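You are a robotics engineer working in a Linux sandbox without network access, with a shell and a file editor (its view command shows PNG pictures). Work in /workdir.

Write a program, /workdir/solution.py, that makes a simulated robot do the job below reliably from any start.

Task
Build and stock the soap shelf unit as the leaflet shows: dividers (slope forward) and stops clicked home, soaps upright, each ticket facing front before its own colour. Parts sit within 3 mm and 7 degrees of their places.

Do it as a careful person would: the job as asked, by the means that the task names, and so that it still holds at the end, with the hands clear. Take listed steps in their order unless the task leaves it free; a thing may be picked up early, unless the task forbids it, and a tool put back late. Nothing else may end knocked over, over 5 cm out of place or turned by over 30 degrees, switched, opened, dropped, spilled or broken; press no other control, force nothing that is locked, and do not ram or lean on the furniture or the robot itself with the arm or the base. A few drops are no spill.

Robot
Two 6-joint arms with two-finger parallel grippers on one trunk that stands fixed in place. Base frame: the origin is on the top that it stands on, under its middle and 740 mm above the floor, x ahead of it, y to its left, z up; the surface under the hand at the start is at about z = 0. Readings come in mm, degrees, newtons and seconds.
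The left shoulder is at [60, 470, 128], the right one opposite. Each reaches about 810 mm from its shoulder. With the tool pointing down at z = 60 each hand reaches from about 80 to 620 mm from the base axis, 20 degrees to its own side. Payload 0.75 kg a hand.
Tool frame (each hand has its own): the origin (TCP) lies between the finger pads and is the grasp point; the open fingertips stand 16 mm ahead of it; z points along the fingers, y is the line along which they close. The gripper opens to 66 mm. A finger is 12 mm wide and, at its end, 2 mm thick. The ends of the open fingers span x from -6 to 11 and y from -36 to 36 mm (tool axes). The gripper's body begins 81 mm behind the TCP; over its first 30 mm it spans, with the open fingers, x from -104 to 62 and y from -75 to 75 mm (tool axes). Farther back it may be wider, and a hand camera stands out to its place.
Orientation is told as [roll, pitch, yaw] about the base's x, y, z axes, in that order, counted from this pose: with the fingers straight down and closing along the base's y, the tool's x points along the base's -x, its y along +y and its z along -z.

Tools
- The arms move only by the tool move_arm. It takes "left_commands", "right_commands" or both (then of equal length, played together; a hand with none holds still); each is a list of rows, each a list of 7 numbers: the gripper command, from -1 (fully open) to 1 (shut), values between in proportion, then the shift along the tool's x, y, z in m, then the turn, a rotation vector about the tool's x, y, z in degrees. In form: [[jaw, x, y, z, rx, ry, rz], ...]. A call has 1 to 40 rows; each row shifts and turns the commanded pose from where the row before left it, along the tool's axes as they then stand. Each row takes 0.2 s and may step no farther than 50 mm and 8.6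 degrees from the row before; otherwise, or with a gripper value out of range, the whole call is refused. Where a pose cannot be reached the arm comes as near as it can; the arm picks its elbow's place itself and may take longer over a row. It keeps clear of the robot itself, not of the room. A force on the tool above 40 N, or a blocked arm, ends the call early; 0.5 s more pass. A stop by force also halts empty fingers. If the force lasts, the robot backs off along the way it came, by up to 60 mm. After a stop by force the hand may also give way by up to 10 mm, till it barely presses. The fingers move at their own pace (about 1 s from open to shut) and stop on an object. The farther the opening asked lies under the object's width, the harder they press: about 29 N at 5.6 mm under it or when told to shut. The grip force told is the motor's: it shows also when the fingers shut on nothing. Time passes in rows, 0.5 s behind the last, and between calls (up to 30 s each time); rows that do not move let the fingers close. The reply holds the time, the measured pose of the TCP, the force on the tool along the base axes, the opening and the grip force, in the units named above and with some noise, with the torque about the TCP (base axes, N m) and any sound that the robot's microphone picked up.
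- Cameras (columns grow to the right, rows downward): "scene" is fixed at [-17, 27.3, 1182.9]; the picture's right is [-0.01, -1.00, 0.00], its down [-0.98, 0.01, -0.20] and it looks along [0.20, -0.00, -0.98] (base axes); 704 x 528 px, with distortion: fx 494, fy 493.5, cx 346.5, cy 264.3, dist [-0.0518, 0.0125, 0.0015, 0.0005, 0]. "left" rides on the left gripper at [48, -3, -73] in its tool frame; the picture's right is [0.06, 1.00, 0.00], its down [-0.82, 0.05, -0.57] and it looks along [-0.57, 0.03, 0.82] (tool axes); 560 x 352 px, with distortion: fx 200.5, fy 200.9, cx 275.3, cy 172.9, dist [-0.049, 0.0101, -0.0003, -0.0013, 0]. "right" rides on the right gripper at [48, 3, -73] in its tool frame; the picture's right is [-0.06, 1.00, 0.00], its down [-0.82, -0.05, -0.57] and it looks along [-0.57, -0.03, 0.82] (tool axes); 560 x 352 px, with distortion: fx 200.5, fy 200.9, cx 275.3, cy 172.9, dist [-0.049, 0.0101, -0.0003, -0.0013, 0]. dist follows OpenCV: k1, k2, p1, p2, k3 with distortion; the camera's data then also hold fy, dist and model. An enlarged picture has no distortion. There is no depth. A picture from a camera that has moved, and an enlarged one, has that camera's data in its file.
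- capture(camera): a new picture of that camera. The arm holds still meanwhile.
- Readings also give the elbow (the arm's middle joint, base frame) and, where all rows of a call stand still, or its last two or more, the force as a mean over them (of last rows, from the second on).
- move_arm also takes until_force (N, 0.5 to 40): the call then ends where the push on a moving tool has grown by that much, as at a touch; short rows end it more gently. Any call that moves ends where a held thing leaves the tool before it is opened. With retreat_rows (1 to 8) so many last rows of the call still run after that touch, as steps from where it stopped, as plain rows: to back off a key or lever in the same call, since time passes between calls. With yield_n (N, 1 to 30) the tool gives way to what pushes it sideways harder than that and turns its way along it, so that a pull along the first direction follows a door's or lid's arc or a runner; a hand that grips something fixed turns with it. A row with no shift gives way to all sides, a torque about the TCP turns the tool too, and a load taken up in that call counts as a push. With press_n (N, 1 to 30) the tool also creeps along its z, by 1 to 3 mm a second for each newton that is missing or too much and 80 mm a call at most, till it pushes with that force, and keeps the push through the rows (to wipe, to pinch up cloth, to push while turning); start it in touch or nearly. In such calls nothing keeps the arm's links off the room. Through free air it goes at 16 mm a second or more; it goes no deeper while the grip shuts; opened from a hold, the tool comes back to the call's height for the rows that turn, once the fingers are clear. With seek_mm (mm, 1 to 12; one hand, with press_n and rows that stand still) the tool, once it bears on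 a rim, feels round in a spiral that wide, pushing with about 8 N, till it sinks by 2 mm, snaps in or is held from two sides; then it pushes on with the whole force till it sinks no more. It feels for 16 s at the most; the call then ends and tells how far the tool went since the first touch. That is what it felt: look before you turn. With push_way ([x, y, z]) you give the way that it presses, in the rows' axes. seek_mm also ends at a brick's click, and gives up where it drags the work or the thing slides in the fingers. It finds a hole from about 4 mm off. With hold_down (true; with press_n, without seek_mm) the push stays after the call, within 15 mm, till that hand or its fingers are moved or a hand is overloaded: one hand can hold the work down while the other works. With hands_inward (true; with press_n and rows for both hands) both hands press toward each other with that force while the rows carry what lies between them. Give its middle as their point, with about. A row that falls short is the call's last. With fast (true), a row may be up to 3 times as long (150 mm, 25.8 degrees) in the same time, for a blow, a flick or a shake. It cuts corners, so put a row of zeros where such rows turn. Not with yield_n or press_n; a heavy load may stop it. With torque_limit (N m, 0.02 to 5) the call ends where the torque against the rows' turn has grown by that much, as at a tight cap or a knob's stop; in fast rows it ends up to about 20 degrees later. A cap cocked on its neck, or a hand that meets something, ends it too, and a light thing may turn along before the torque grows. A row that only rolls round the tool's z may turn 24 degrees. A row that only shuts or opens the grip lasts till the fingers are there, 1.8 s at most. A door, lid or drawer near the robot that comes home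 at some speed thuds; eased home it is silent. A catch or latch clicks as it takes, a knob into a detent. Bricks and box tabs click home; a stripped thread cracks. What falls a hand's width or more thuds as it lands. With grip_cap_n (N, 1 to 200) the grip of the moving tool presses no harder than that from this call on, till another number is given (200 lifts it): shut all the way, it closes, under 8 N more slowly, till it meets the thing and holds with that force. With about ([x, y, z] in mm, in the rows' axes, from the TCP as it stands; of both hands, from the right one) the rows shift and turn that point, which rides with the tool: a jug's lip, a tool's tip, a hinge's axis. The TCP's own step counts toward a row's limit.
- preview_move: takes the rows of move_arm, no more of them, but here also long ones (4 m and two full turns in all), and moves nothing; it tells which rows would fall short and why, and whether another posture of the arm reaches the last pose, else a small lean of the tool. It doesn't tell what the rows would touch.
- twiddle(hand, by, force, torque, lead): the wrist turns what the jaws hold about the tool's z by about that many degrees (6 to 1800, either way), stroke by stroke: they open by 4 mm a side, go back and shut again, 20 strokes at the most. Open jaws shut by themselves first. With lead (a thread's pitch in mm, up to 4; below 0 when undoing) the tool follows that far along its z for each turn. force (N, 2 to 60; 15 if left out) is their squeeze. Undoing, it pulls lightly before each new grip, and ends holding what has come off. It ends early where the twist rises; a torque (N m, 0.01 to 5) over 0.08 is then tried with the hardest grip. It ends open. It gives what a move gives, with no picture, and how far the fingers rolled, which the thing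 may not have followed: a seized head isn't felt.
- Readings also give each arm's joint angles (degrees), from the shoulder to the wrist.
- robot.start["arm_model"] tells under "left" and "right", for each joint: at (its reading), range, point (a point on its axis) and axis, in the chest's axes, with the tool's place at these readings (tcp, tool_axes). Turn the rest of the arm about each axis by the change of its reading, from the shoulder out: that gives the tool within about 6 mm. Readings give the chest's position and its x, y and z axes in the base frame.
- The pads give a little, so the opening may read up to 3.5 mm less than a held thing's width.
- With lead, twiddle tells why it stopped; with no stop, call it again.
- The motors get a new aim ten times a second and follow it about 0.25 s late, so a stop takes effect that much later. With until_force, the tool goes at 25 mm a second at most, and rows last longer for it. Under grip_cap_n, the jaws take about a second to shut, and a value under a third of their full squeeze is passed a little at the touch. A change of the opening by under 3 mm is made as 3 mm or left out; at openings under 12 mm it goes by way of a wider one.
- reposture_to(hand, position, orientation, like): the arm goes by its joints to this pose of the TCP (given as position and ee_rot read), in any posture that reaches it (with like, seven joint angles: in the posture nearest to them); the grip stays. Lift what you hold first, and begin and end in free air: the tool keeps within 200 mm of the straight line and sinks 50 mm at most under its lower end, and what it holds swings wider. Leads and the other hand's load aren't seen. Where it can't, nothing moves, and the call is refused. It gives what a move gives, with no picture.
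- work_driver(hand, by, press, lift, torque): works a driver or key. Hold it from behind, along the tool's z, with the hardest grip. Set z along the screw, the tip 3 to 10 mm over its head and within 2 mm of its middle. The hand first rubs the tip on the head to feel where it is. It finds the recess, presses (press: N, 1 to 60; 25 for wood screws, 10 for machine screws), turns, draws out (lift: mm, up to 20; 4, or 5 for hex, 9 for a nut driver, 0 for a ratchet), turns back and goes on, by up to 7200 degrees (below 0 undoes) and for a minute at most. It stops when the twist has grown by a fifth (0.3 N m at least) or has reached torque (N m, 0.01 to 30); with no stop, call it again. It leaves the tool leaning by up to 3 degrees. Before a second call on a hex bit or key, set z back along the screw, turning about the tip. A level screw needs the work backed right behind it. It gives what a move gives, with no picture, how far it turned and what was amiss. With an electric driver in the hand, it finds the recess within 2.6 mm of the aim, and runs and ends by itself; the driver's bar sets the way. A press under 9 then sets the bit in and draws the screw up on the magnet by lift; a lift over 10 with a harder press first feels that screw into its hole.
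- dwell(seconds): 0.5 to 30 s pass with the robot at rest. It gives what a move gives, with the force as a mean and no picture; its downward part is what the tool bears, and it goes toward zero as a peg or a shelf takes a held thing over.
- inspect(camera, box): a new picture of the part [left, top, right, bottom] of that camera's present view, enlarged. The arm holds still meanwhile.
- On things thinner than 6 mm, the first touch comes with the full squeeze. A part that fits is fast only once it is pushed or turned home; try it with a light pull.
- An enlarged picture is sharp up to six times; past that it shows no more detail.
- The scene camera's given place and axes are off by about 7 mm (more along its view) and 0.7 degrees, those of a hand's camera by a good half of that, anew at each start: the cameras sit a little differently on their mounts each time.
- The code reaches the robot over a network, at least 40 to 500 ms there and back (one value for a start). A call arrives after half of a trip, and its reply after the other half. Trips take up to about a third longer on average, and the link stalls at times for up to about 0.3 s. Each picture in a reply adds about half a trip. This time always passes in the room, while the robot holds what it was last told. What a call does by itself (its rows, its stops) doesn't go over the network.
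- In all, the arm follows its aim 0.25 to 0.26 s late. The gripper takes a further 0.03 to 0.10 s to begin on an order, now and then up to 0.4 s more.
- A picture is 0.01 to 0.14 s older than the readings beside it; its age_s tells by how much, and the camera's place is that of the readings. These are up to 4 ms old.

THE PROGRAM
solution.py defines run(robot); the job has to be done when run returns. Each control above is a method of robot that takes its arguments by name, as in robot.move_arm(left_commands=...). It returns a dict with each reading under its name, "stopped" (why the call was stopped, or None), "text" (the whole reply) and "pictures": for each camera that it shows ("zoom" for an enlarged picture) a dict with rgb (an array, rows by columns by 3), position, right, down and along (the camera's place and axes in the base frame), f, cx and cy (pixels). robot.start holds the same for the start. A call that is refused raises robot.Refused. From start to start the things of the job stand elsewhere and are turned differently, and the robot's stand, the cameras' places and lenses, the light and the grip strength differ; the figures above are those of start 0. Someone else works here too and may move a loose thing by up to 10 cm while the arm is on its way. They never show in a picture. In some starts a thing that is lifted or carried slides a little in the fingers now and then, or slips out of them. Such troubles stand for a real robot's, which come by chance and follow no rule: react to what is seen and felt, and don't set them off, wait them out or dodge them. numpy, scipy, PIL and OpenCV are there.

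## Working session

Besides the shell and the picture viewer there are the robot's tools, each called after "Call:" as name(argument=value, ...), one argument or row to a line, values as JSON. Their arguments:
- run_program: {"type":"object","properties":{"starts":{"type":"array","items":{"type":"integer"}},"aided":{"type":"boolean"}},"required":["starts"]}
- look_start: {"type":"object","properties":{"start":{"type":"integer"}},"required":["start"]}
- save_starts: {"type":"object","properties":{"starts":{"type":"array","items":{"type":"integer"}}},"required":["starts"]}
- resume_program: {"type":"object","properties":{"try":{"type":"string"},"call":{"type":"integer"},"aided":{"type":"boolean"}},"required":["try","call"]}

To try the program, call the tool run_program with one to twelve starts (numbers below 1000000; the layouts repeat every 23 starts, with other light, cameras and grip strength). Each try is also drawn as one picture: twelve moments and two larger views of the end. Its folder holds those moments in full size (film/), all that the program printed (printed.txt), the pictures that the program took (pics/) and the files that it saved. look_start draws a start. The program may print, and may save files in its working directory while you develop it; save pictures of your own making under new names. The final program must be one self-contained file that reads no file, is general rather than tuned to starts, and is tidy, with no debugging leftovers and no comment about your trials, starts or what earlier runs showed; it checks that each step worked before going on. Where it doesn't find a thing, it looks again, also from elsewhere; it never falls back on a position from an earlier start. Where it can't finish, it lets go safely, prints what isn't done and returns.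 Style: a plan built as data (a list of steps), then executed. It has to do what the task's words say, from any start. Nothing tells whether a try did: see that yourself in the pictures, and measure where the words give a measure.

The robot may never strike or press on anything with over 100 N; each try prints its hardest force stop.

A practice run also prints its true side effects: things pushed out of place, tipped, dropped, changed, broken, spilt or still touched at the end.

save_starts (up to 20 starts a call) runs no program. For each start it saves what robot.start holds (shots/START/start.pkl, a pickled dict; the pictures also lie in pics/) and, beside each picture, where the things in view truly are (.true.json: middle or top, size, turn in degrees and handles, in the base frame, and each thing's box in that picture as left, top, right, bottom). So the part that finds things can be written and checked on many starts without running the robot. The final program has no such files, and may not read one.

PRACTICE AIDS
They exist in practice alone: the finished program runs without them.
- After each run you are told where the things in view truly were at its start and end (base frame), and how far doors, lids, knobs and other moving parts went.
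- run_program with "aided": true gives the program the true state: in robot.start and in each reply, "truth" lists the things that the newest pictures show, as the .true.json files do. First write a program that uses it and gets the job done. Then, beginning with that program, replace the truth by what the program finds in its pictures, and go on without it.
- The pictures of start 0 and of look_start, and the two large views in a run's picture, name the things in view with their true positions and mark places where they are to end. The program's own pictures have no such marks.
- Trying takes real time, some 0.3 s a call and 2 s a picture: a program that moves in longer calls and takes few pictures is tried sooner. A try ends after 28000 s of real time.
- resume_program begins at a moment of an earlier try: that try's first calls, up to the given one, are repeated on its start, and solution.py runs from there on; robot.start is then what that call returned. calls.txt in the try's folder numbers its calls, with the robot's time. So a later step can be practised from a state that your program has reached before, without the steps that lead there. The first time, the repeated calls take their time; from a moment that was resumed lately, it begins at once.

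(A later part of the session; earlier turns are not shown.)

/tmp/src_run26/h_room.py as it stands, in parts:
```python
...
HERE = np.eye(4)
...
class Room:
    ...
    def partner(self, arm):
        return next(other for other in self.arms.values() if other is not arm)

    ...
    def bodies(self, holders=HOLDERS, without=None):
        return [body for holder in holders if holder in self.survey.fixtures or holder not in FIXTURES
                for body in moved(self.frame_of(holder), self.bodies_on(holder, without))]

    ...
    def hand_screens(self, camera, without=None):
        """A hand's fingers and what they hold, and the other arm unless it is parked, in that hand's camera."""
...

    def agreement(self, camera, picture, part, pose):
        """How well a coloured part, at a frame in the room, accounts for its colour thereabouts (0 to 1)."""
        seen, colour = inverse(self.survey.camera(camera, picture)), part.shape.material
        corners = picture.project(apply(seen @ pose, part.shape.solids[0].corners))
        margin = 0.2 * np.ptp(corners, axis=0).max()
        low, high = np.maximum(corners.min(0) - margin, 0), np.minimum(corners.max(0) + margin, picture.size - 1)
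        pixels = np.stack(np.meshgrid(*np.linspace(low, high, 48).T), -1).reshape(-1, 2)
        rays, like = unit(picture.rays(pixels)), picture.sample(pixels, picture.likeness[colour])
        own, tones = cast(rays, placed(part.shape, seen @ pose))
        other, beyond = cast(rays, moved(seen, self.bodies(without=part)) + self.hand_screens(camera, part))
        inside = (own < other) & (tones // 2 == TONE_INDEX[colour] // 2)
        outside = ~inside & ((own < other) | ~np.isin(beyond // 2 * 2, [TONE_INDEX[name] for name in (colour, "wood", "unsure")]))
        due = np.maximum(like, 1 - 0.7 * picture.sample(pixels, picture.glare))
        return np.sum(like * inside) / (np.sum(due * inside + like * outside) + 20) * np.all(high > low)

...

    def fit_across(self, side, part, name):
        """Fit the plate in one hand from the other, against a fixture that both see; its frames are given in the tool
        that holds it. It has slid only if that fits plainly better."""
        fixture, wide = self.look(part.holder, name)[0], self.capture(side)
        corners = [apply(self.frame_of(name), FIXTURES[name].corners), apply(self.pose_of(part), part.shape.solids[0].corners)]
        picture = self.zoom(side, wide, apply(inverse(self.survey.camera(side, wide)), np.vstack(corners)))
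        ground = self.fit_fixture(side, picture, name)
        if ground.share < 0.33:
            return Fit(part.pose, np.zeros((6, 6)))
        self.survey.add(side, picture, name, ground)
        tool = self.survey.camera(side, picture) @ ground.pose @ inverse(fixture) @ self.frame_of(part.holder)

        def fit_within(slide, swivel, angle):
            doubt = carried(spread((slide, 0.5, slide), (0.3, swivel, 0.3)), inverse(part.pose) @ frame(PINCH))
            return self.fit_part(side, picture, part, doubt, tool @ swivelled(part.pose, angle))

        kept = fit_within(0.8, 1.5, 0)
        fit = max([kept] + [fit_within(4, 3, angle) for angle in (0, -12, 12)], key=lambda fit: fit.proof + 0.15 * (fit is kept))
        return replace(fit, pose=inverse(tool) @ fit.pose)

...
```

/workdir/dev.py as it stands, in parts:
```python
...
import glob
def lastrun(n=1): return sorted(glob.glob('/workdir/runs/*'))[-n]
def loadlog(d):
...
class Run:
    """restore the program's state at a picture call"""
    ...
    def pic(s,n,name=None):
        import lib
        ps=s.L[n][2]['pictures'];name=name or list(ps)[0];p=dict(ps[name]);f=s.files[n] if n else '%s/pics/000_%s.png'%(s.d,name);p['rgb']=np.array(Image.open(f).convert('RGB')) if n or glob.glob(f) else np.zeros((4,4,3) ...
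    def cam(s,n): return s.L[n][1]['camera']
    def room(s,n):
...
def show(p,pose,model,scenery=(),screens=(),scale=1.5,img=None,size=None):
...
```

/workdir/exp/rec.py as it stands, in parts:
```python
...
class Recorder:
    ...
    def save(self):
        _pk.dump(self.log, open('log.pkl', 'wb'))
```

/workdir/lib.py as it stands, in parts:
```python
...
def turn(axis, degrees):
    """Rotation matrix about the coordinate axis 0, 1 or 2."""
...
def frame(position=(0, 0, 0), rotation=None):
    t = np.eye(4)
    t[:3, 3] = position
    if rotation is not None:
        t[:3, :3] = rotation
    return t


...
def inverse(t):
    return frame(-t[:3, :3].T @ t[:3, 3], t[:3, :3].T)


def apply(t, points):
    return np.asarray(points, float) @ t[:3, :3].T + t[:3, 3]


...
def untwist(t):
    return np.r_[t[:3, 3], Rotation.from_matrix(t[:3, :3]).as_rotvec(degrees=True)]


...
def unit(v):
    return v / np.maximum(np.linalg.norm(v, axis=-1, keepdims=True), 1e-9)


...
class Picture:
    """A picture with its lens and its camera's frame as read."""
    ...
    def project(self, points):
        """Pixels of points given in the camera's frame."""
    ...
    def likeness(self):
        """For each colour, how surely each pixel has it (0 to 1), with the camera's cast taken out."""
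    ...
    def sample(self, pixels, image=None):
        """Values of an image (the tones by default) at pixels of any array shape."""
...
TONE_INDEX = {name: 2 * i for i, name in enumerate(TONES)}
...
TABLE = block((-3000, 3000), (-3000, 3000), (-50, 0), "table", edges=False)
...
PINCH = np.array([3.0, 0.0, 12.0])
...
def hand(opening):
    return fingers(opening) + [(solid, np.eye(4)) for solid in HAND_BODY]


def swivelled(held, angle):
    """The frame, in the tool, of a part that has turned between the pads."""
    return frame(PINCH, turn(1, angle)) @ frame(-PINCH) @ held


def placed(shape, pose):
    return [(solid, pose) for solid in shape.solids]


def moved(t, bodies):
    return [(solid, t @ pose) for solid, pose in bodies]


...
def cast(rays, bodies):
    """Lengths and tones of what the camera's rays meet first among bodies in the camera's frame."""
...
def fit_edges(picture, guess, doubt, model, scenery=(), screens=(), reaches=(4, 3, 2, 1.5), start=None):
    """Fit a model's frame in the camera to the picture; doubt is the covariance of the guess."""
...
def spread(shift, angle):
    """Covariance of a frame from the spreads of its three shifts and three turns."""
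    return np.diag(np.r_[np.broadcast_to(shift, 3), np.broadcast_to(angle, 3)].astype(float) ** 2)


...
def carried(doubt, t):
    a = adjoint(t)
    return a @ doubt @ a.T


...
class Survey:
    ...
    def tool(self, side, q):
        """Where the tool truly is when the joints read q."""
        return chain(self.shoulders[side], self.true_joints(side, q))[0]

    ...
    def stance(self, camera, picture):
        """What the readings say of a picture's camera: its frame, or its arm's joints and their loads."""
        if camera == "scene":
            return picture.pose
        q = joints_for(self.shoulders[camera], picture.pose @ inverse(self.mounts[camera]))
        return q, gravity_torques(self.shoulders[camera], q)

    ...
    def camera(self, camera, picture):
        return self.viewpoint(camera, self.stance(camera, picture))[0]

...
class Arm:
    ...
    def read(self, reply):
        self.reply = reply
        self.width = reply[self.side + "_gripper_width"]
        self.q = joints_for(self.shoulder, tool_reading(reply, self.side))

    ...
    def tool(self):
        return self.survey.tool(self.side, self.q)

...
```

```bash
cd /workdir && grep -n "agreement\|sees_foot\|fit_held\|check_soap" src/*.py exp/trace.py | cut -c1-170 && cat > /tmp/ed27.py <<'E'
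import sys,re; sys.path.insert(0,'/workdir')
from ed import sub
s=open('src/h_room.py').read()
a=s.index('    def agreement(');b=s.index('    def fit_across(')
s=s[:a]+'''    def agreements(self, camera, picture, part, poses):
        """How well a coloured part, at each of some frames in the room, accounts for its colour thereabouts (0 to 1)."""
        seen, colour = inverse(self.survey.camera(camera, picture)), part.shape.material
        corners = picture.project(np.vstack([apply(seen @ pose, part.shape.solids[0].corners) for pose in poses]))
        margin = 0.2 * np.ptp(corners, axis=0).max()
        low, high = np.maximum(corners.min(0) - margin, 0), np.minimum(corners.max(0) + margin, picture.size - 1)
        pixels = np.stack(np.meshgrid(*np.linspace(low, high, 48 if len(poses) == 1 else 80).T), -1).reshape(-1, 2)
        rays, like = unit(picture.rays(pixels)), picture.sample(pixels, picture.likeness[colour])
        other, beyond = cast(rays, moved(seen, self.bodies(without=part)) + self.hand_screens(camera, part))
        plain = ~np.isin(beyond // 2 * 2, [TONE_INDEX[name] for name in (colour, "wood", "unsure")])
        due, scores = np.maximum(like, 1 - 0.7 * picture.sample(pixels, picture.glare)), []
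        for pose in poses:
            own, tones = cast(rays, placed(part.shape, seen @ pose))
            inside = (own < other) & (tones // 2 == TONE_INDEX[colour] // 2)
            outside = ~inside & ((own < other) | plain)
            scores.append(np.sum(like * inside) / (np.sum(due * inside + like * outside) + 20))
        return np.array(scores) * np.all(high > low)

    def agreement(self, camera, picture, part, pose):
        return self.agreements(camera, picture, part, [pose])[0]

    def shows(self, camera, picture, part, fit):
        """Whether a part's fit is good enough to say that it is there."""
        return fit.share > 0.4 and (part.shape.kind != "soap" or fit.share + self.agreement(camera, picture, part, fit.pose) > 1)

    def fit_held(self, side, picture, held):
        """Fit the soap in a hand, with its frames given in the tool. It has slid only if that fits plainly better."""
        arm, mount = self.arms[side], self.survey.mount(side)
        part, view, up = arm.load, self.survey.camera(side, picture), arm.tool[2, :3]
        pinch = inverse(held) @ frame(PINCH, turn(1, math.degrees(math.atan2(up[0], up[2]))))
        scenery = moved(inverse(view @ inverse(mount) @ held), [(TABLE, HERE)] + self.bodies())

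        def fit_within(guess, doubt):
            return fit_edges(picture, guess, carried(doubt, pinch), placed(part.shape, HERE), scenery, self.hand_screens(side, part))

        pose = fit_within(inverse(mount) @ held, spread((0.05, 0.7, 0.05), (0.3, 0.05, 0.6))).pose
        kept, slid = (fit_within(pose, spread((1.5, 0.15, 4.0), (0.1, 2.5, 0.1)) * scale) for scale in (0.03, 1))
        fit = slid if slid.proof > max(kept.proof + 0.2, 0.55) else kept
        return replace(fit, pose=mount @ fit.pose)

    def find_held(self, side, picture):
        """The frame in the tool at which a picture shows the soap in a hand. If it is not about where it was,
        it is sought by its colour among all the ways in which it can have slid and swivelled."""
        arm = self.arms[side]

        def judged(guess):
            fit = self.fit_held(side, picture, guess)
            return fit.proof / 2 + self.agreement(side, picture, arm.load, arm.tool @ fit.pose), fit.pose

        score, held = judged(arm.load.pose)
        if score > 1:
            return held
        pinch = apply(inverse(held), PINCH)
        guesses = [swivelled(held @ frame((0, 0, pinch[2] - z)), angle)
                   for z in np.arange(14, arm.load.shape.height + 3, 4) for angle in range(-72, 73, 6)]
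        ranks = np.argsort(-self.agreements(side, picture, arm.load, [arm.tool @ guess for guess in guesses]))
        return max([(score + 0.15, held)] + [judged(guesses[rank]) for rank in ranks[:8]], key=lambda scored: scored[0])[1]

'''+s[b:]
open('src/h_room.py','w').write(s)
E
python3 /tmp/ed27.py && python3 build.py && cat > /tmp/h2.py <<'E'
import sys,time; sys.path.insert(0,'/workdir')
from dev import *; from lib import *
import lib
ims=[];runs={}
for a in sys.argv[1:]:
    run,n=a.split(':');n=int(n);r=runs.setdefault(run,None) or Run(run);runs[run]=r
    R=r.room(n);c=r.cam(n);p=Picture(r.pic(n));arm=R.arms[c];arm.q=R.survey.stance(c,p)[0];part=arm.load;R.partner(arm).parked=True
    t=time.time();h=R.find_held(c,p);t=time.time()-t
    f=R.fit_held(c,p,h)
    print(a,untwist(inverse(part.pose)@h).round(1),round(f.proof,2),f.seen,round(R.agreement(c,p,part,arm.tool@h),2),'%.1fs'%t)
    o=show(p,inverse(R.survey.mount(c))@h,placed(part.shape,HERE),[],R.hand_screens(c,part),size=480);cv2.putText(o,a[-12:],(5,20),0,.6,(255,255,0),2);ims.append(o)
while len(ims)%4: ims.append(ims[0]*0)
Image.fromarray(np.vstack([np.hstack(ims[i:i+4]) for i in range(0,len(ims),4)])).save('/tmp/h2.png')
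E
python3 /tmp/h2.py 026_start57:{558,561,568,570,572,581,590} 026_start41:{707,710} 024_start50:626 026_start55:442 024_start54:704
```

```text
src/h_room.py:141:    def agreement(self, camera, picture, part, pose):
src/h_room.py:158:        return fit.share > 0.4 and (part.shape.kind != "soap" or fit.share + self.agreement(camera, picture, part, fit.pose) > 1)
src/h_room.py:160:    def sees_foot(self, side, picture):
src/h_room.py:167:    def fit_held(self, side, picture, held):
src/h_room.py:287:            score = self.agreement(camera, picture, part, fit.pose) + fit.share / 2 + 0.05 * part.upright
src/j_handling.py:139:    def check_soap(self, arm, wide):
src/j_handling.py:143:        fit = self.room.fit_held(arm.side, picture, part.pose)
src/j_handling.py:145:            scores = {angle: self.room.agreement(arm.side, wide, part, arm.tool @ swivelled(part.pose, angle)) for angle in range(-72, 73, 4)}
src/j_handling.py:148:            fit = self.room.fit_held(arm.side, wide, swivelled(part.pose, max(scores, key=scores.get)))
src/j_handling.py:198:        if self.part.shape.kind == "soap" and self.room.sees_foot(self.arm.side, picture):
src/j_handling.py:199:            self.handler.check_soap(self.arm, picture)
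exp/trace.py:58:_wrap(Room,'fit_held',lambda f,c,R,side,p,h:say('  hold %.1f'%R.arms[side].width,R.arms[side].load.shape.kind,untwist(inverse(R.arms[side].load.pose)@f.po
exp/trace.py:68:_wrap(Room,'shows',lambda r,c,R,cam,p,part,f:r or say('NOT SHOWN',float(f.share),float(R.agreement(cam,p,part,f.pose)) if part.shape.kind=='soap' else '')
026_start57:558 [ -1.8   0.6 -18.1   0.1   0.7   0.1] 0.77 218 0.81 0.2s
026_start57:561 [ 41.4  -0.7  -7.1   0.  -30.8   0.5] 0.81 66 0.9 2.5s
026_start57:568 [ 18.7   0.4   6.4  -0.  -19.   -0. ] 1.0 76 0.94 2.3s
026_start57:570 [-0.3 -0.3 -2.3  0.  -0.1 -0.1] 0.64 46 0.71 0.1s
026_start57:572 [ 17.3   0.5  47.1   0.1 -43.2  -0.4] 0.82 165 0.95 2.7s
026_start57:581 [ 18.3   0.1  48.6  -0.1 -47.   -0.3] 0.97 239 0.94 2.7s
026_start57:590 [ 18.   -0.2  48.7  -0.4 -46.6  -0.5] 0.73 208 0.92 2.8s
026_start41:707 [ 32.2  -2.2   6.5  -0.3 -36.4  -0.6] 0.43 114 0.59 2.9s
026_start41:710 [ 32.2  -2.    6.5  -0.3 -36.3  -0.3] 0.41 120 0.59 2.9s
024_start50:626 [ 5.4 -1.5  2.9 -0.1 -5.2 -0.2] 0.59 103 0.79 0.1s
026_start55:442 [ -0.3  -0.1 -13.9   0.    0.1  -0.1] 0.69 257 0.86 0.2s
024_start54:704 [ 0.3 -0.1 -0.   0.  -0.1  0.1] 0.5 98 0.75 0.1s
```

View /tmp/h2.png

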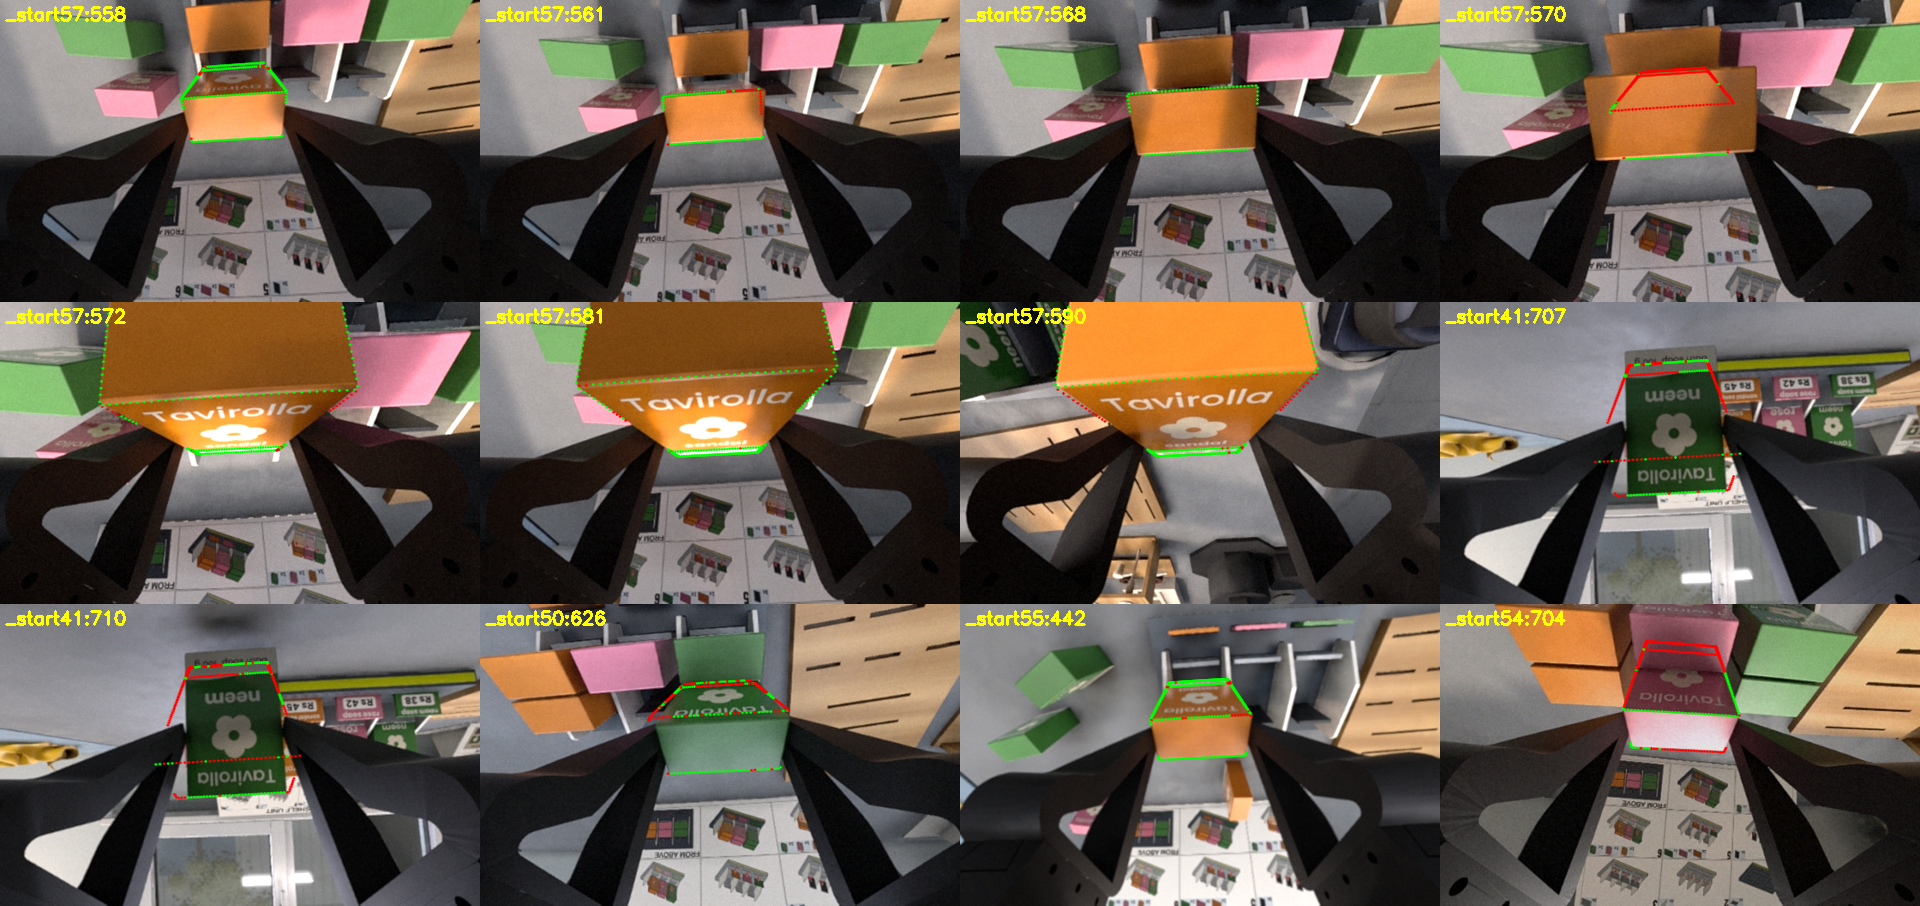

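```bash
cd /workdir; wc -l src/*; cat src/h_room.py
```

```text
   125 src/a_geometry.py
   111 src/b_picture.py
   219 src/c_models.py
   158 src/d_fitting.py
   142 src/e_survey.py
   109 src/f_finding.py
   228 src/g_arm.py
   323 src/h_room.py
   218 src/i_planning.py
   261 src/j_handling.py
   213 src/k_job.py
  2107 total
# ---------------------------------------------------------------- what stands where

@dataclass(eq=False)
class Part:
    """A part with its holder (a fixture, a hand or the table) and its frame in the holder's."""
    shape: Shape
    holder: str
    pose: np.ndarray
    home: bool = False

    @property
    def upright(self):
        return self.pose[2, 2] > 0.9

    def is_near(self, pose):
        """Whether a frame in the holder's has its middle about where the part's is, and rests in the same way."""
        middles = apply(self.pose, self.shape.middle) - apply(pose, self.shape.middle)
        return np.linalg.norm(middles) < 12 and abs(self.pose[2, :3] @ pose[2, :3]) > 0.9


FIXTURES = {"base": BASE, "rack": RACK}
HOLDERS = ("base", "rack", "table")
HERE = np.eye(4)
BACKDROP = (block((-900, 900), (-900, 900), (300, 350), "table", edges=False), HERE)


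def racked_parts():
    rows = [(DIVIDER, x, 0.0) for x in RACK_DIVIDER_XS]
    rows += [(shape, x, y) for shape, x in ((FRONT_STOP, RACK_FRONT_STOP_X), (BACK_STOP, RACK_BACK_STOP_X)) for y in LANES]
    rows += [(TICKETS[colour], 0.0, y) for colour, y in zip(("orange", "green", "pink"), LANES)]
    return [Part(shape, "rack", flat(x, y, 0, RACK_FLOOR)) for shape, x, y in rows]


def keep_outs(base, rack):
    """Room left to the other kit beside the rack, the leaflet behind the base, the camera's pole and the arms' feet."""
    def space(xs, ys, zs):
        return block(xs, ys, zs, "table", spacing=1e3)

    foot = max(190.0, apply(inverse(base) @ rack, RACK.corners)[:, 0].max() + 15)
    leaflet = wedge("table", (90, (foot + 54, foot + 250), (-230, 230)), (260, (foot + 156, foot + 250), (-230, 230)), spacing=1e3)
    return [(space((-50, 330), (112, 250), (0, 94)), rack), (space((-50, 330), (138, 700), (0, 122)), rack), (leaflet, base),
            (space((-25, 25), (-25, 25), (0, 1200)), HERE), (space((-45, 45), (-45, 45), (0, 25)), HERE)] + [
            (space((-100, 115), (y - 55, y + 55), (0, 160)), HERE) for y in (-470, 470)]


class Room:
    """The robot's picture of the bench, kept up to date from its cameras."""

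    def __init__(self, robot):
        self.robot = robot
        self.survey = Survey(robot.start)
        self.arms = {side: Arm(robot, self.survey, side) for side in SIDES}
        self.parts = racked_parts()
        self.surroundings = []

    def partner(self, arm):
        return next(other for other in self.arms.values() if other is not arm)

    def frame_of(self, holder):
        if holder in self.arms:
            return self.arms[holder].tool
        return self.survey.fixture(holder) if holder in FIXTURES else HERE

    def pose_of(self, part):
        return self.frame_of(part.holder) @ part.pose

    def occupant(self, holder, pose):
        return next((part for part in self.parts if part.holder == holder and distance(part.pose, pose) < 12), None)

    def spares(self, shape):
        """The parts of a shape that stand somewhere and are not yet home."""
        return [part for part in self.parts if part.shape is shape and part.holder in HOLDERS and not part.home]

    def lose(self, part):
        """Forget where a part is."""
        if part.holder in self.arms:
            self.arms[part.holder].load = None
        self.parts.remove(part)

    def bodies_on(self, holder, without=None):
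        """A holder's own body and its parts, in the holder's frame."""
        own = [(FIXTURES[holder], HERE)] if holder in FIXTURES else []
        return own + [body for part in self.parts if part.holder == holder and part is not without
                      for body in placed(part.shape, part.pose)]

    def bodies(self, holders=HOLDERS, without=None):
        return [body for holder in holders if holder in self.survey.fixtures or holder not in FIXTURES
                for body in moved(self.frame_of(holder), self.bodies_on(holder, without))]

    def obstacles(self, without=None):
        return Obstacles([(TABLE, HERE)] + self.bodies(without=without) + self.surroundings)

    def hand_screens(self, camera, without=None):
        """A hand's fingers and what they hold, and the other arm unless it is parked, in that hand's camera."""
        if camera not in self.arms:
            return []
        arm = self.arms[camera]
        bodies = fingers(arm.width) + self.bodies_on(camera, without)
        if not (other := self.partner(arm)).parked:
            bodies += moved(inverse(arm.tool), other.bodies(other.q) + self.bodies([other.side], without))
        return moved(inverse(self.survey.mount(camera)), bodies)

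    def capture(self, camera):
        picture = Picture(self.robot.capture(camera=camera)["pictures"][camera])
        if camera in self.arms:
            self.arms[camera].q = self.survey.stance(camera, picture)[0]
        return picture

    def zoom(self, camera, picture, points, margin=6):
        """An enlarged picture of the points (camera's frame) of a wide one."""
        pixels = picture.project(points)
        low = np.clip(pixels.min(0) - margin, 0, picture.size - 24)
        high = np.clip(pixels.max(0) + margin, low + 24, picture.size)
        return Picture(self.robot.inspect(camera=camera, box=[int(v) for v in (*low, *high)])["pictures"]["zoom"])

    def zoom_on(self, camera, wide, solid, pose, margin):
        return self.zoom(camera, wide, apply(inverse(self.survey.camera(camera, wide)) @ pose, solid.corners), margin)

    def fit_fixture(self, camera, picture, name, near=None):
        """Fit a fixture with its parts, beginning where it is expected or at a frame in the room."""
        guess, doubt = self.survey.predict(camera, picture, name)
        others = self.bodies([holder for holder in HOLDERS if holder != name])
        scenery = [(TABLE, HERE)] + moved(inverse(self.frame_of(name)), others)
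        start = None if near is None else inverse(self.survey.camera(camera, picture)) @ near
        return fit_edges(picture, guess, 4 * doubt, self.bodies_on(name), scenery, self.hand_screens(camera),
                         reaches_for(picture, guess, doubt), start)

    def fit_part(self, camera, picture, part, doubt, pose=None):
        """Fit one part, expected at a frame in the room; the fit's frame is given in the room, too."""
        pose, view = self.pose_of(part) if pose is None else pose, self.survey.camera(camera, picture)
        scenery = moved(inverse(self.pose_of(part)), [(TABLE, HERE)] + self.bodies(without=part))
        guess = inverse(view) @ pose
        fit = fit_edges(picture, guess, doubt, placed(part.shape, HERE), scenery, self.hand_screens(camera, part))
        return replace(fit, pose=view @ fit.pose)

    def fit_resting(self, camera, picture, part, pose, shift, rise=1.2, lean=0.15):
        """Fit a part that may have shifted and turned on what it rests on, from a frame in the room."""
        level = inverse(pose) @ frame(apply(pose, part.shape.middle))
        return self.fit_part(camera, picture, part, carried(spread((shift, shift, rise), (lean, lean, shift)), level), pose)

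    def agreements(self, camera, picture, part, poses):
        """How well a coloured part, at each of some frames in the room, accounts for its colour thereabouts (0 to 1)."""
        seen, colour = inverse(self.survey.camera(camera, picture)), part.shape.material
        corners = picture.project(np.vstack([apply(seen @ pose, part.shape.solids[0].corners) for pose in poses]))
        margin = 0.2 * np.ptp(corners, axis=0).max()
        low, high = np.maximum(corners.min(0) - margin, 0), np.minimum(corners.max(0) + margin, picture.size - 1)
        pixels = np.stack(np.meshgrid(*np.linspace(low, high, 48 if len(poses) == 1 else 80).T), -1).reshape(-1, 2)
        rays, like = unit(picture.rays(pixels)), picture.sample(pixels, picture.likeness[colour])
        other, beyond = cast(rays, moved(seen, self.bodies(without=part)) + self.hand_screens(camera, part))
        plain = ~np.isin(beyond // 2 * 2, [TONE_INDEX[name] for name in (colour, "wood", "unsure")])
        due, scores = np.maximum(like, 1 - 0.7 * picture.sample(pixels, picture.glare)), []
        for pose in poses:
            own, tones = cast(rays, placed(part.shape, seen @ pose))
            inside = (own < other) & (tones // 2 == TONE_INDEX[colour] // 2)
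            outside = ~inside & ((own < other) | plain)
            scores.append(np.sum(like * inside) / (np.sum(due * inside + like * outside) + 20))
        return np.array(scores) * np.all(high > low)

    def agreement(self, camera, picture, part, pose):
        return self.agreements(camera, picture, part, [pose])[0]

    def shows(self, camera, picture, part, fit):
        """Whether a part's fit is good enough to say that it is there."""
        return fit.share > 0.4 and (part.shape.kind != "soap" or fit.share + self.agreement(camera, picture, part, fit.pose) > 1)

    def fit_held(self, side, picture, held):
        """Fit the soap in a hand, with its frames given in the tool. It has slid only if that fits plainly better."""
        arm, mount = self.arms[side], self.survey.mount(side)
        part, view, up = arm.load, self.survey.camera(side, picture), arm.tool[2, :3]
        pinch = inverse(held) @ frame(PINCH, turn(1, math.degrees(math.atan2(up[0], up[2]))))
        scenery = moved(inverse(view @ inverse(mount) @ held), [(TABLE, HERE)] + self.bodies())

        def fit_within(guess, doubt):
            return fit_edges(picture, guess, carried(doubt, pinch), placed(part.shape, HERE), scenery, self.hand_screens(side, part))

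        pose = fit_within(inverse(mount) @ held, spread((0.05, 0.7, 0.05), (0.3, 0.05, 0.6))).pose
        kept, slid = (fit_within(pose, spread((1.5, 0.15, 4.0), (0.1, 2.5, 0.1)) * scale) for scale in (0.03, 1))
        fit = slid if slid.proof > max(kept.proof + 0.2, 0.55) else kept
        return replace(fit, pose=mount @ fit.pose)

    def find_held(self, side, picture):
        """The frame in the tool at which a picture shows the soap in a hand. If it is not about where it was,
        it is sought by its colour among all the ways in which it can have slid and swivelled."""
        arm = self.arms[side]

        def judged(guess):
            fit = self.fit_held(side, picture, guess)
            return fit.proof / 2 + self.agreement(side, picture, arm.load, arm.tool @ fit.pose), fit.pose

        score, held = judged(arm.load.pose)
        if score > 1:
            return held
        pinch = apply(inverse(held), PINCH)
        guesses = [swivelled(held @ frame((0, 0, pinch[2] - z)), angle)
                   for z in np.arange(14, arm.load.shape.height + 3, 4) for angle in range(-72, 73, 6)]
        ranks = np.argsort(-self.agreements(side, picture, arm.load, [arm.tool @ guess for guess in guesses]))
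        return max([(score + 0.15, held)] + [judged(guesses[rank]) for rank in ranks[:8]], key=lambda scored: scored[0])[1]

    def fit_across(self, side, part, name):
        """Fit the plate in one hand from the other, against a fixture that both see; its frames are given in the tool
        that holds it. It has slid only if that fits plainly better."""
        fixture, wide = self.look(part.holder, name)[0], self.capture(side)
        corners = [apply(self.frame_of(name), FIXTURES[name].corners), apply(self.pose_of(part), part.shape.solids[0].corners)]
        picture = self.zoom(side, wide, apply(inverse(self.survey.camera(side, wide)), np.vstack(corners)))
        ground = self.fit_fixture(side, picture, name)
        if ground.share < 0.33:
            return Fit(part.pose, np.zeros((6, 6)))
        self.survey.add(side, picture, name, ground)
        tool = self.survey.camera(side, picture) @ ground.pose @ inverse(fixture) @ self.frame_of(part.holder)

        def fit_within(slide, swivel, angle):
            doubt = carried(spread((slide, 0.5, slide), (0.3, swivel, 0.3)), inverse(part.pose) @ frame(PINCH))
            return self.fit_part(side, picture, part, doubt, tool @ swivelled(part.pose, angle))

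        kept = fit_within(0.8, 1.5, 0)
        fit = max([kept] + [fit_within(4, 3, angle) for angle in (0, -12, 12)], key=lambda fit: fit.proof + 0.15 * (fit is kept))
        return replace(fit, pose=inverse(tool) @ fit.pose)

    def fit_fingers(self, side, wide):
        """Learn how the camera sits on the hand from the fingertips."""
        model, mount = fingers(self.arms[side].width, FINGER_SEEN), self.survey.mount(side)
        tips = np.concatenate([apply(pose, solid.corners[solid.corners[:, 2] > 0]) for solid, pose in model])
        picture = self.zoom(side, wide, apply(inverse(mount), tips), 40)
        guess, doubt = self.survey.predict(side, picture, "fingers")
        fits = [fit_edges(picture, guess, doubt, model, [BACKDROP], [], (24, 16, 10, 6, 4, 3, 2, 2), guess @ frame((x, y, 0)))
                for x, y in ((0, 0), (4, 0), (-4, 0), (0, 4), (0, -4))]
        fit = max(fits, key=lambda fit: fit.seen)
        if fit.share > 0.6:
            self.survey.add(side, picture, "fingers", fit)
        return fit

    def look(self, side, name):
        """The frame of a fixture (or the table) as this hand's camera sees it now, and the picture."""
        picture = self.capture(side)
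        if name not in FIXTURES:
            return HERE, picture
        fit = self.fit_fixture(side, picture, name)
        if fit.share < 0.33:
            raise Trouble(f"the {name} is not where it was")
        self.survey.add(side, picture, name, fit)
        return self.survey.camera(side, picture) @ fit.pose, picture

    def first_look(self, side):
        """Find the base in the picture of a hand camera that is still far off; its lanes look alike."""
        picture = self.capture(side)
        self.fit_fingers(side, picture)
        base = self.survey.fixture("base")
        _, match = find_base(picture, inverse(base) @ self.survey.camera(side, picture), Grid((-140, -180), (140, 180), 2),
                             np.arange(-12, 13, 2), 70, self.hand_screens(side))
        fits = [self.fit_fixture(side, picture, "base", base @ match @ flat(0, y)) for y in LANES]
        fit = max(fits, key=lambda fit: fit.share * fit.seen ** 0.25)
        if fit.share < 0.55:
            raise Trouble(f"the {side} hand's camera does not find the base")
        self.survey.add(side, picture, "base", fit)

    def confirm_fixture(self, camera, wide, name, pose=None):
        """Whether a closer look shows a fixture where it is thought to be, or else about at a new frame."""
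        state = self.survey.state()
        if pose is None:
            self.survey.loosen(name, 2.0, 0.5)
        else:
            self.survey.set_fixture(name, pose)
        picture = self.zoom_on(camera, wide, FIXTURES[name], self.frame_of(name), 14)
        fit = self.fit_fixture(camera, picture, name)
        if fit.share > 0.4:
            self.survey.add(camera, picture, name, fit)
        else:
            self.survey.restore(state)
        return fit.share > 0.4

    def find_fixture(self, camera, name):
        """Whether a new picture shows a fixture: where it was, where its pattern is, or not far from where it was."""
        wide, known = self.capture(camera), name in self.survey.fixtures
        view = self.survey.camera(camera, wide)
        if not (known and self.confirm_fixture(camera, wide, name)):
            _, pose = (find_base(wide, view, BENCH, np.arange(-20, 21, 2), screens=self.hand_screens(camera))
                       if name == "base" else find_rack(wide, view))
            if not any(self.confirm_fixture(camera, wide, name, each) for each in [pose] + known * [self.frame_of(name)]):
                return False
        if self.survey.fixtures == set(FIXTURES):
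            self.surroundings = keep_outs(self.frame_of("base"), self.frame_of("rack"))
        return True

    def open_table(self, camera, picture):
        """The pixels in which loose things can be on the table."""
        view, (width, height) = self.survey.camera(camera, picture), picture.size
        rays = picture.rays(np.dstack(np.meshgrid(np.arange(0.0, width, 4), np.arange(0.0, height, 4)))) @ view[:3, :3].T
        points = view[:3, 3] + rays * ((40 - view[2, 3]) / np.minimum(rays[..., 2:], -1e-3))
        free = (np.abs(points[..., 0] - 260) < 340) & (points[..., 1] > -680)
        free &= apply(inverse(self.frame_of("rack")), points)[..., 1] < 100
        free = cv2.resize(free.astype(np.float32), (width, height))
        for solid, pose in self.bodies((*FIXTURES, *SIDES)):
            if apply(inverse(view) @ pose, solid.corners)[:, 2].min() > 20:
                free *= 1 - filled(outline(picture, inverse(view) @ pose, solid), picture.size)
        return free

    def soap_among(self, camera, wide, shape, guesses):
        """The soap that a closer look shows at one of some frames, if any. One that stands is likelier."""
        picture, best = self.zoom_on(camera, wide, shape.solids[0], guesses[0], 50) if camera == "scene" else wide, (0.9, None)
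        for guess in guesses:
            part = Part(shape, "table", guess)
            fit = self.fit_resting(camera, picture, part, guess, 8, rise=3)
            part.pose = slid_on_level(guess, fit.pose, shape.middle)
            score = self.agreement(camera, picture, part, fit.pose) + fit.share / 2 + 0.05 * part.upright
            best = max(best, (score, part), key=lambda scored: scored[0])
        return best[1]

    def find_soaps(self, camera):
        """Bring the soaps on the table up to date from a new picture."""
        wide = self.capture(camera)
        view, free = self.survey.camera(camera, wide), self.open_table(camera, wide)
        for colour, shape in SOAPS.items():
            unseen, new = [part for part in self.parts if part.shape is shape and part.holder == "table"], []
            for guesses in soap_patches(wide, view, wide.likeness[colour] * free, shape):
                same = [part for part in unseen if any(map(part.is_near, guesses))]
                if same:
                    unseen.remove(same[0])
                else:
                    new.append(self.soap_among(camera, wide, shape, guesses))
            for part in filter(None, new):
                if sum(other.shape is shape for other in self.parts) >= 2 and unseen:
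                    self.parts.remove(unseen.pop(int(np.argmin([distance(part.pose, other.pose) for other in unseen]))))
                self.parts.append(part)
```

```bash
cd /workdir; cat src/j_handling.py
```

```text
# ---------------------------------------------------------------- taking and putting

IN_SLOT = (0.5, 1.0, 1.5)


def squared(held, width_axis):
    """A held part's frame in the tool, with the faces that the fingers press on set true between them."""
    across = held[:3, width_axis] * np.sign(held[1, width_axis])
    true = twist(np.r_[0, 0, 0, np.degrees(np.cross(across, (0, 1, 0)))])
    held = frame(PINCH) @ true @ frame(-PINCH) @ held
    return shifted(held, (0, -held[1, 3], 0))


class Handler:
    """Moves the hands about and picks parts up, looking before each grip."""

    VIEWS = ((0, 70, 140, -80, 10), (-20, 80, 125, 0, 0), (-30, 70, 125, -45, 20))
    LOOKOUTS = (("right", 130, -60), ("right", 130, -280), ("right", 300, -400), ("right", 300, -170), ("left", 290, 40), ("left", 110, 170))
    AT_GRIP = (0.9, 0.9, 1.6, 1.3, 1.3, 0.8)

    def __init__(self, room, planner):
        self.room, self.planner = room, planner

    def park(self):
        for arm in self.room.arms.values():
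            arm.park()

    def travel(self, arm, goal):
        for other in self.room.arms.values():
            if other is not arm or not arm.aim_known:
                other.park()
        arm.follow(self.planner.route(arm, goal))

    def cameras(self):
        """Cameras to search with in turn: the scene camera over the clear bench, then both from each lookout of a hand."""
        self.park()
        yield "scene"
        for side, x, y in self.LOOKOUTS:
            self.travel(self.room.arms[side], tool_at((x, y, 230)))
            yield from (side, "scene")

    def calibrate(self, arm):
        """Learn how an arm and its camera truly stand from a few views of the base."""
        for number, (x, y, z, yaw, tilt) in enumerate(self.VIEWS):
            self.travel(arm, tool_at(self.room.frame_of("base")[:3, 3] + (x, y * arm.outward, z), yaw * arm.outward, tilt))
            if number == 0:
                self.room.first_look(arm.side)
            else:
                self.room.look(arm.side, "base")

    def locate(self, arm, part, doubt):
        """A resting part's frame as the hand's camera sees it; a soap may be off by some mm of doubt."""
        holder, picture = self.room.look(arm.side, part.holder)
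        if part.shape.kind != "soap":
            return holder @ part.pose
        fit = self.room.fit_resting(arm.side, picture, part, holder @ part.pose, doubt)
        if not self.room.shows(arm.side, picture, part, fit):
            self.room.lose(part)
            self.room.find_soaps(arm.side)
            raise Trouble("a soap is not where it was")
        part.pose = slid_on_level(part.pose, inverse(holder) @ fit.pose, part.shape.middle)
        return raised(holder @ part.pose, (fit.pose - holder @ part.pose)[2, 3])

    def seek(self, hop, haunts):
        """Look whether a lost part stands in one of the fixtures' places between which it was carried."""
        arm, part = self.room.arms[hop.side], hop.part
        for name, pose in haunts:
            if name in FIXTURES and not self.room.occupant(name, pose):
                part.holder, part.pose, part.home = name, pose, False
                self.travel(arm, raised(self.room.pose_of(part) @ hop.grip.tool, hop.grip.depth + 40))
                holder, picture = self.room.look(arm.side, name)
                slack = (4, 4, 4) if part.shape.kind == "soap" else IN_SLOT
                fit = self.room.fit_resting(arm.side, picture, part, holder @ pose, *slack)
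                if self.room.shows(arm.side, picture, part, fit):
                    part.pose = inverse(holder) @ fit.pose if part.shape.kind == "soap" else pose
                    self.room.parts.append(part)
                    return

    def lay_down(self, arm):
        """Lower a part that cannot be stood anywhere onto the table, as it hangs, and let go of it."""
        part, obstacles = arm.load, self.room.obstacles()
        corners = apply(self.room.pose_of(part), part.shape.solids[0].corners)
        lowest = np.r_[corners[:, :2].mean(0), corners[:, 2].min() - 1]
        tools = [shifted(arm.tool, np.r_[spot, 0] - lowest) for spot in self.planner.free_spots(part)]
        if not tools:
            raise Trouble("the table has no free spot")
        tool = min(tools, key=lambda tool: posture_cost(arm, tool, 40, False) + crowding_cost(obstacles, tool, WIDEST))
        self.travel(arm, raised(tool, 40))
        with contextlib.suppress(Trouble):
            arm.go(tool, step=5, free=False)
        arm.rest()
        arm.set_jaw(arm.width + 12)
        self.room.lose(part)
        arm.go(raised(arm.tool, 60), free=False)

    def take(self, hop):
        arm, part, grip = self.room.arms[hop.side], hop.part, hop.grip
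        above = grip.depth + 12
        arm.opening = grip.approach
        self.travel(arm, raised(self.room.pose_of(part) @ grip.tool, above + 16))
        tool = self.locate(arm, part, 6 if part.holder == "table" else 2) @ grip.tool
        arm.go(raised(tool, above))
        tool = self.locate(arm, part, 2.5) @ grip.tool
        arm.settle(raised(tool, above), (1.5, 1.5, 3, 1.5, 1.5, 1.5))
        arm.go(tool, step=8)
        pose = self.locate(arm, part, 1)
        arm.settle(pose @ grip.tool, self.AT_GRIP)
        if part.holder in FIXTURES:
            self.room.survey.loosen(part.holder, *((1.5, 0.5) if part.holder == "rack" else (0.3, 0.15)))
        self.shut_on(arm, part, grip, pose)
        arm.go(raised(arm.tool, 8), raised(arm.tool, 18), step=6, free=False)
        self.check_grip(arm)

    def shut_on(self, arm, part, grip, pose):
        """Grip a part that stands at a frame in the room."""
        arm.rest()
        before = arm.tool
        arm.set_jaw(0, grip_cap_n=grip.newtons)
        if not grip.holds(arm.width):
            self.room.lose(part)
            raise Trouble(f"the fingers missed a {part.shape.kind}")
        part.holder, part.home, arm.load, arm.grip = arm.side, False, part, grip
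        part.pose = squared(inverse(between(before, arm.tool, 0.5)) @ pose, int(grip.width == part.shape.length))

    def check_grip(self, arm):
        """Make sure that the part is still held."""
        part = arm.load
        if not arm.grip.holds(arm.width):
            self.room.lose(part)
            raise Trouble(f"a {part.shape.kind} slipped out")

    def note_seat(self, arm, held):
        """Take note of how the part sits in the fingers. If it has swivelled far, the carry has to be planned anew."""
        arm.load.pose = held
        if np.linalg.norm(untwist(arm.grip.tool @ held)[3:]) > 10:
            arm.grip = replace(arm.grip, tool=inverse(held))
            raise Trouble(f"a {arm.load.shape.kind} has swivelled in the fingers")

    def check_soap(self, arm, wide):
        """See how a soap sits in the fingers: by its edges, or else by its colour."""
        part, mount = arm.load, self.room.survey.mount(arm.side)
        picture = self.room.zoom(arm.side, wide, apply(inverse(mount) @ part.pose, part.shape.solids[0].corners), 22)
        fit = self.room.fit_held(arm.side, picture, part.pose)
        if fit.proof <= 0.5:
            scores = {angle: self.room.agreement(arm.side, wide, part, arm.tool @ swivelled(part.pose, angle)) for angle in range(-72, 73, 4)}
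            if max(scores.values()) < scores[0] + 0.08:
                return
            fit = self.room.fit_held(arm.side, wide, swivelled(part.pose, max(scores, key=scores.get)))
        self.note_seat(arm, fit.pose)

    def check_plate(self, arm, name):
        """See how a plate sits in the fingers. Their own camera sees it only on edge, so the other hand looks."""
        other = self.room.partner(arm)
        if (view := self.planner.side_view(other)) is not None:
            arm.rest()
            with other.visit(view):
                fit = self.room.fit_across(other.side, arm.load, name)
            arm.read(other.reply)
            if fit.proof > 0.5:
                self.note_seat(arm, fit.pose)


class Placing:
    """One go at standing a held part in a place."""

    PUSHES = (12, 18, 24, 29, 34)
    AT_GATE = (1.1, 1.1, 2.5, 1.0, 1.0, 0.7)
    AT_REST = (1.0, 0.8, 1.6, 1.5, 1.5, 1.5)

    def __init__(self, handler, hop, final):
        self.handler, self.room, self.final = handler, handler.room, final
        self.arm, self.part, self.place = self.room.arms[hop.side], hop.part, hop.place
        self.goal, self.rest = hop.goal, hop.rest
        self.holder, self.offset = self.room.frame_of(hop.place.holder), (0, 0)

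    def tool(self, x, z):
        """The tool's frame with the part at a point of its way."""
        return self.holder @ self.place.pose @ flat(*self.offset) @ frame((x, 0, z)) @ self.rest @ inverse(self.part.pose)

    def height(self):
        return -self.arm.miss(self.tool(0, 0))[2]

    def look(self):
        self.handler.check_grip(self.arm)
        self.holder, picture = self.room.look(self.arm.side, self.place.holder)
        return picture

    def feel_to(self, x, z):
        """Make a move that something may hold up."""
        with contextlib.suppress(Trouble):
            self.arm.go(self.tool(x, z), step=5, free=False)
        if not self.arm.clicked:
            self.handler.check_grip(self.arm)

    def look_in_hand(self):
        """Look at the place, and at how a soap sits in the fingers."""
        picture = self.look()
        if self.part.shape.kind == "soap" and self.room.sees_foot(self.arm.side, picture):
            self.handler.check_soap(self.arm, picture)

    def seat_plate(self):
        """Enter the slot; a plate that has to click is pushed, harder each time, until it does."""
        arm, click = self.arm, self.final and self.part.shape.clicks
        self.feel_to(*self.place.way[-1])
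        if self.height() > 3.5 or self.final:
            arm.push(5)
        for newtons in self.PUSHES if click else ():
            if arm.clicked or not -4 < self.height() < 5.5:
                break
            arm.push(newtons)
        entered = self.height() < 3.5
        arm.rest()
        return arm.clicked or (entered and not click)

    def lower_soap(self):
        """Go down stage by stage, as long as nothing holds the soap up."""
        for x, z in self.place.way[2:]:
            self.feel_to(x, z)
            self.look()
            if self.height() > z + 4.5:
                return False
        self.offset = (0, 0)
        self.arm.settle(self.tool(*self.place.way[-1]), self.AT_REST, free=False)
        self.arm.rest()
        return self.height() < 6

    def lead_in(self):
        """Bring the part into its place. A plate that was held up may have shifted in the fingers, so it is looked at."""
        start, gate = self.place.way[:2]
        soap = self.part.shape.kind == "soap"
        self.handler.travel(self.arm, self.tool(*start))
        self.arm.clicked = False
        for offset in self.place.offsets:
            self.look_in_hand()
            self.offset = offset
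            self.arm.go(self.tool(*start), self.tool(*gate))
            self.look_in_hand()
            self.arm.settle(self.tool(*gate), self.AT_GATE)
            if self.lower_soap() if soap else self.seat_plate():
                return
            self.feel_to(*gate)
            self.arm.go(self.tool(*start))
            if not soap:
                self.handler.check_plate(self.arm, self.place.holder)
        raise Trouble(f"a {self.part.shape.kind} does not go into its place")

    def carry_out(self):
        """Stand the part in its place and let go. Unless it has clicked, see that it stays there."""
        arm, part = self.arm, self.part
        self.lead_in()
        arm.set_jaw(arm.grip.release)
        part.holder, part.pose, part.home, arm.load = self.place.holder, self.goal, arm.clicked or self.final, None
        if part.holder in FIXTURES:
            self.room.survey.loosen(part.holder, 0.3, 0.15)
        tool = arm.tool
        arm.go(raised(tool, 14), raised(tool, arm.grip.depth + 22), step=8, free=False)
        if part.shape.kind == "soap":
            self.handler.locate(arm, part, 2)
        elif part.home and not arm.clicked:
            holder, picture = self.room.look(arm.side, part.holder)
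            part.home = self.room.fit_resting(arm.side, picture, part, holder @ part.pose, *IN_SLOT).share > 0.4
```

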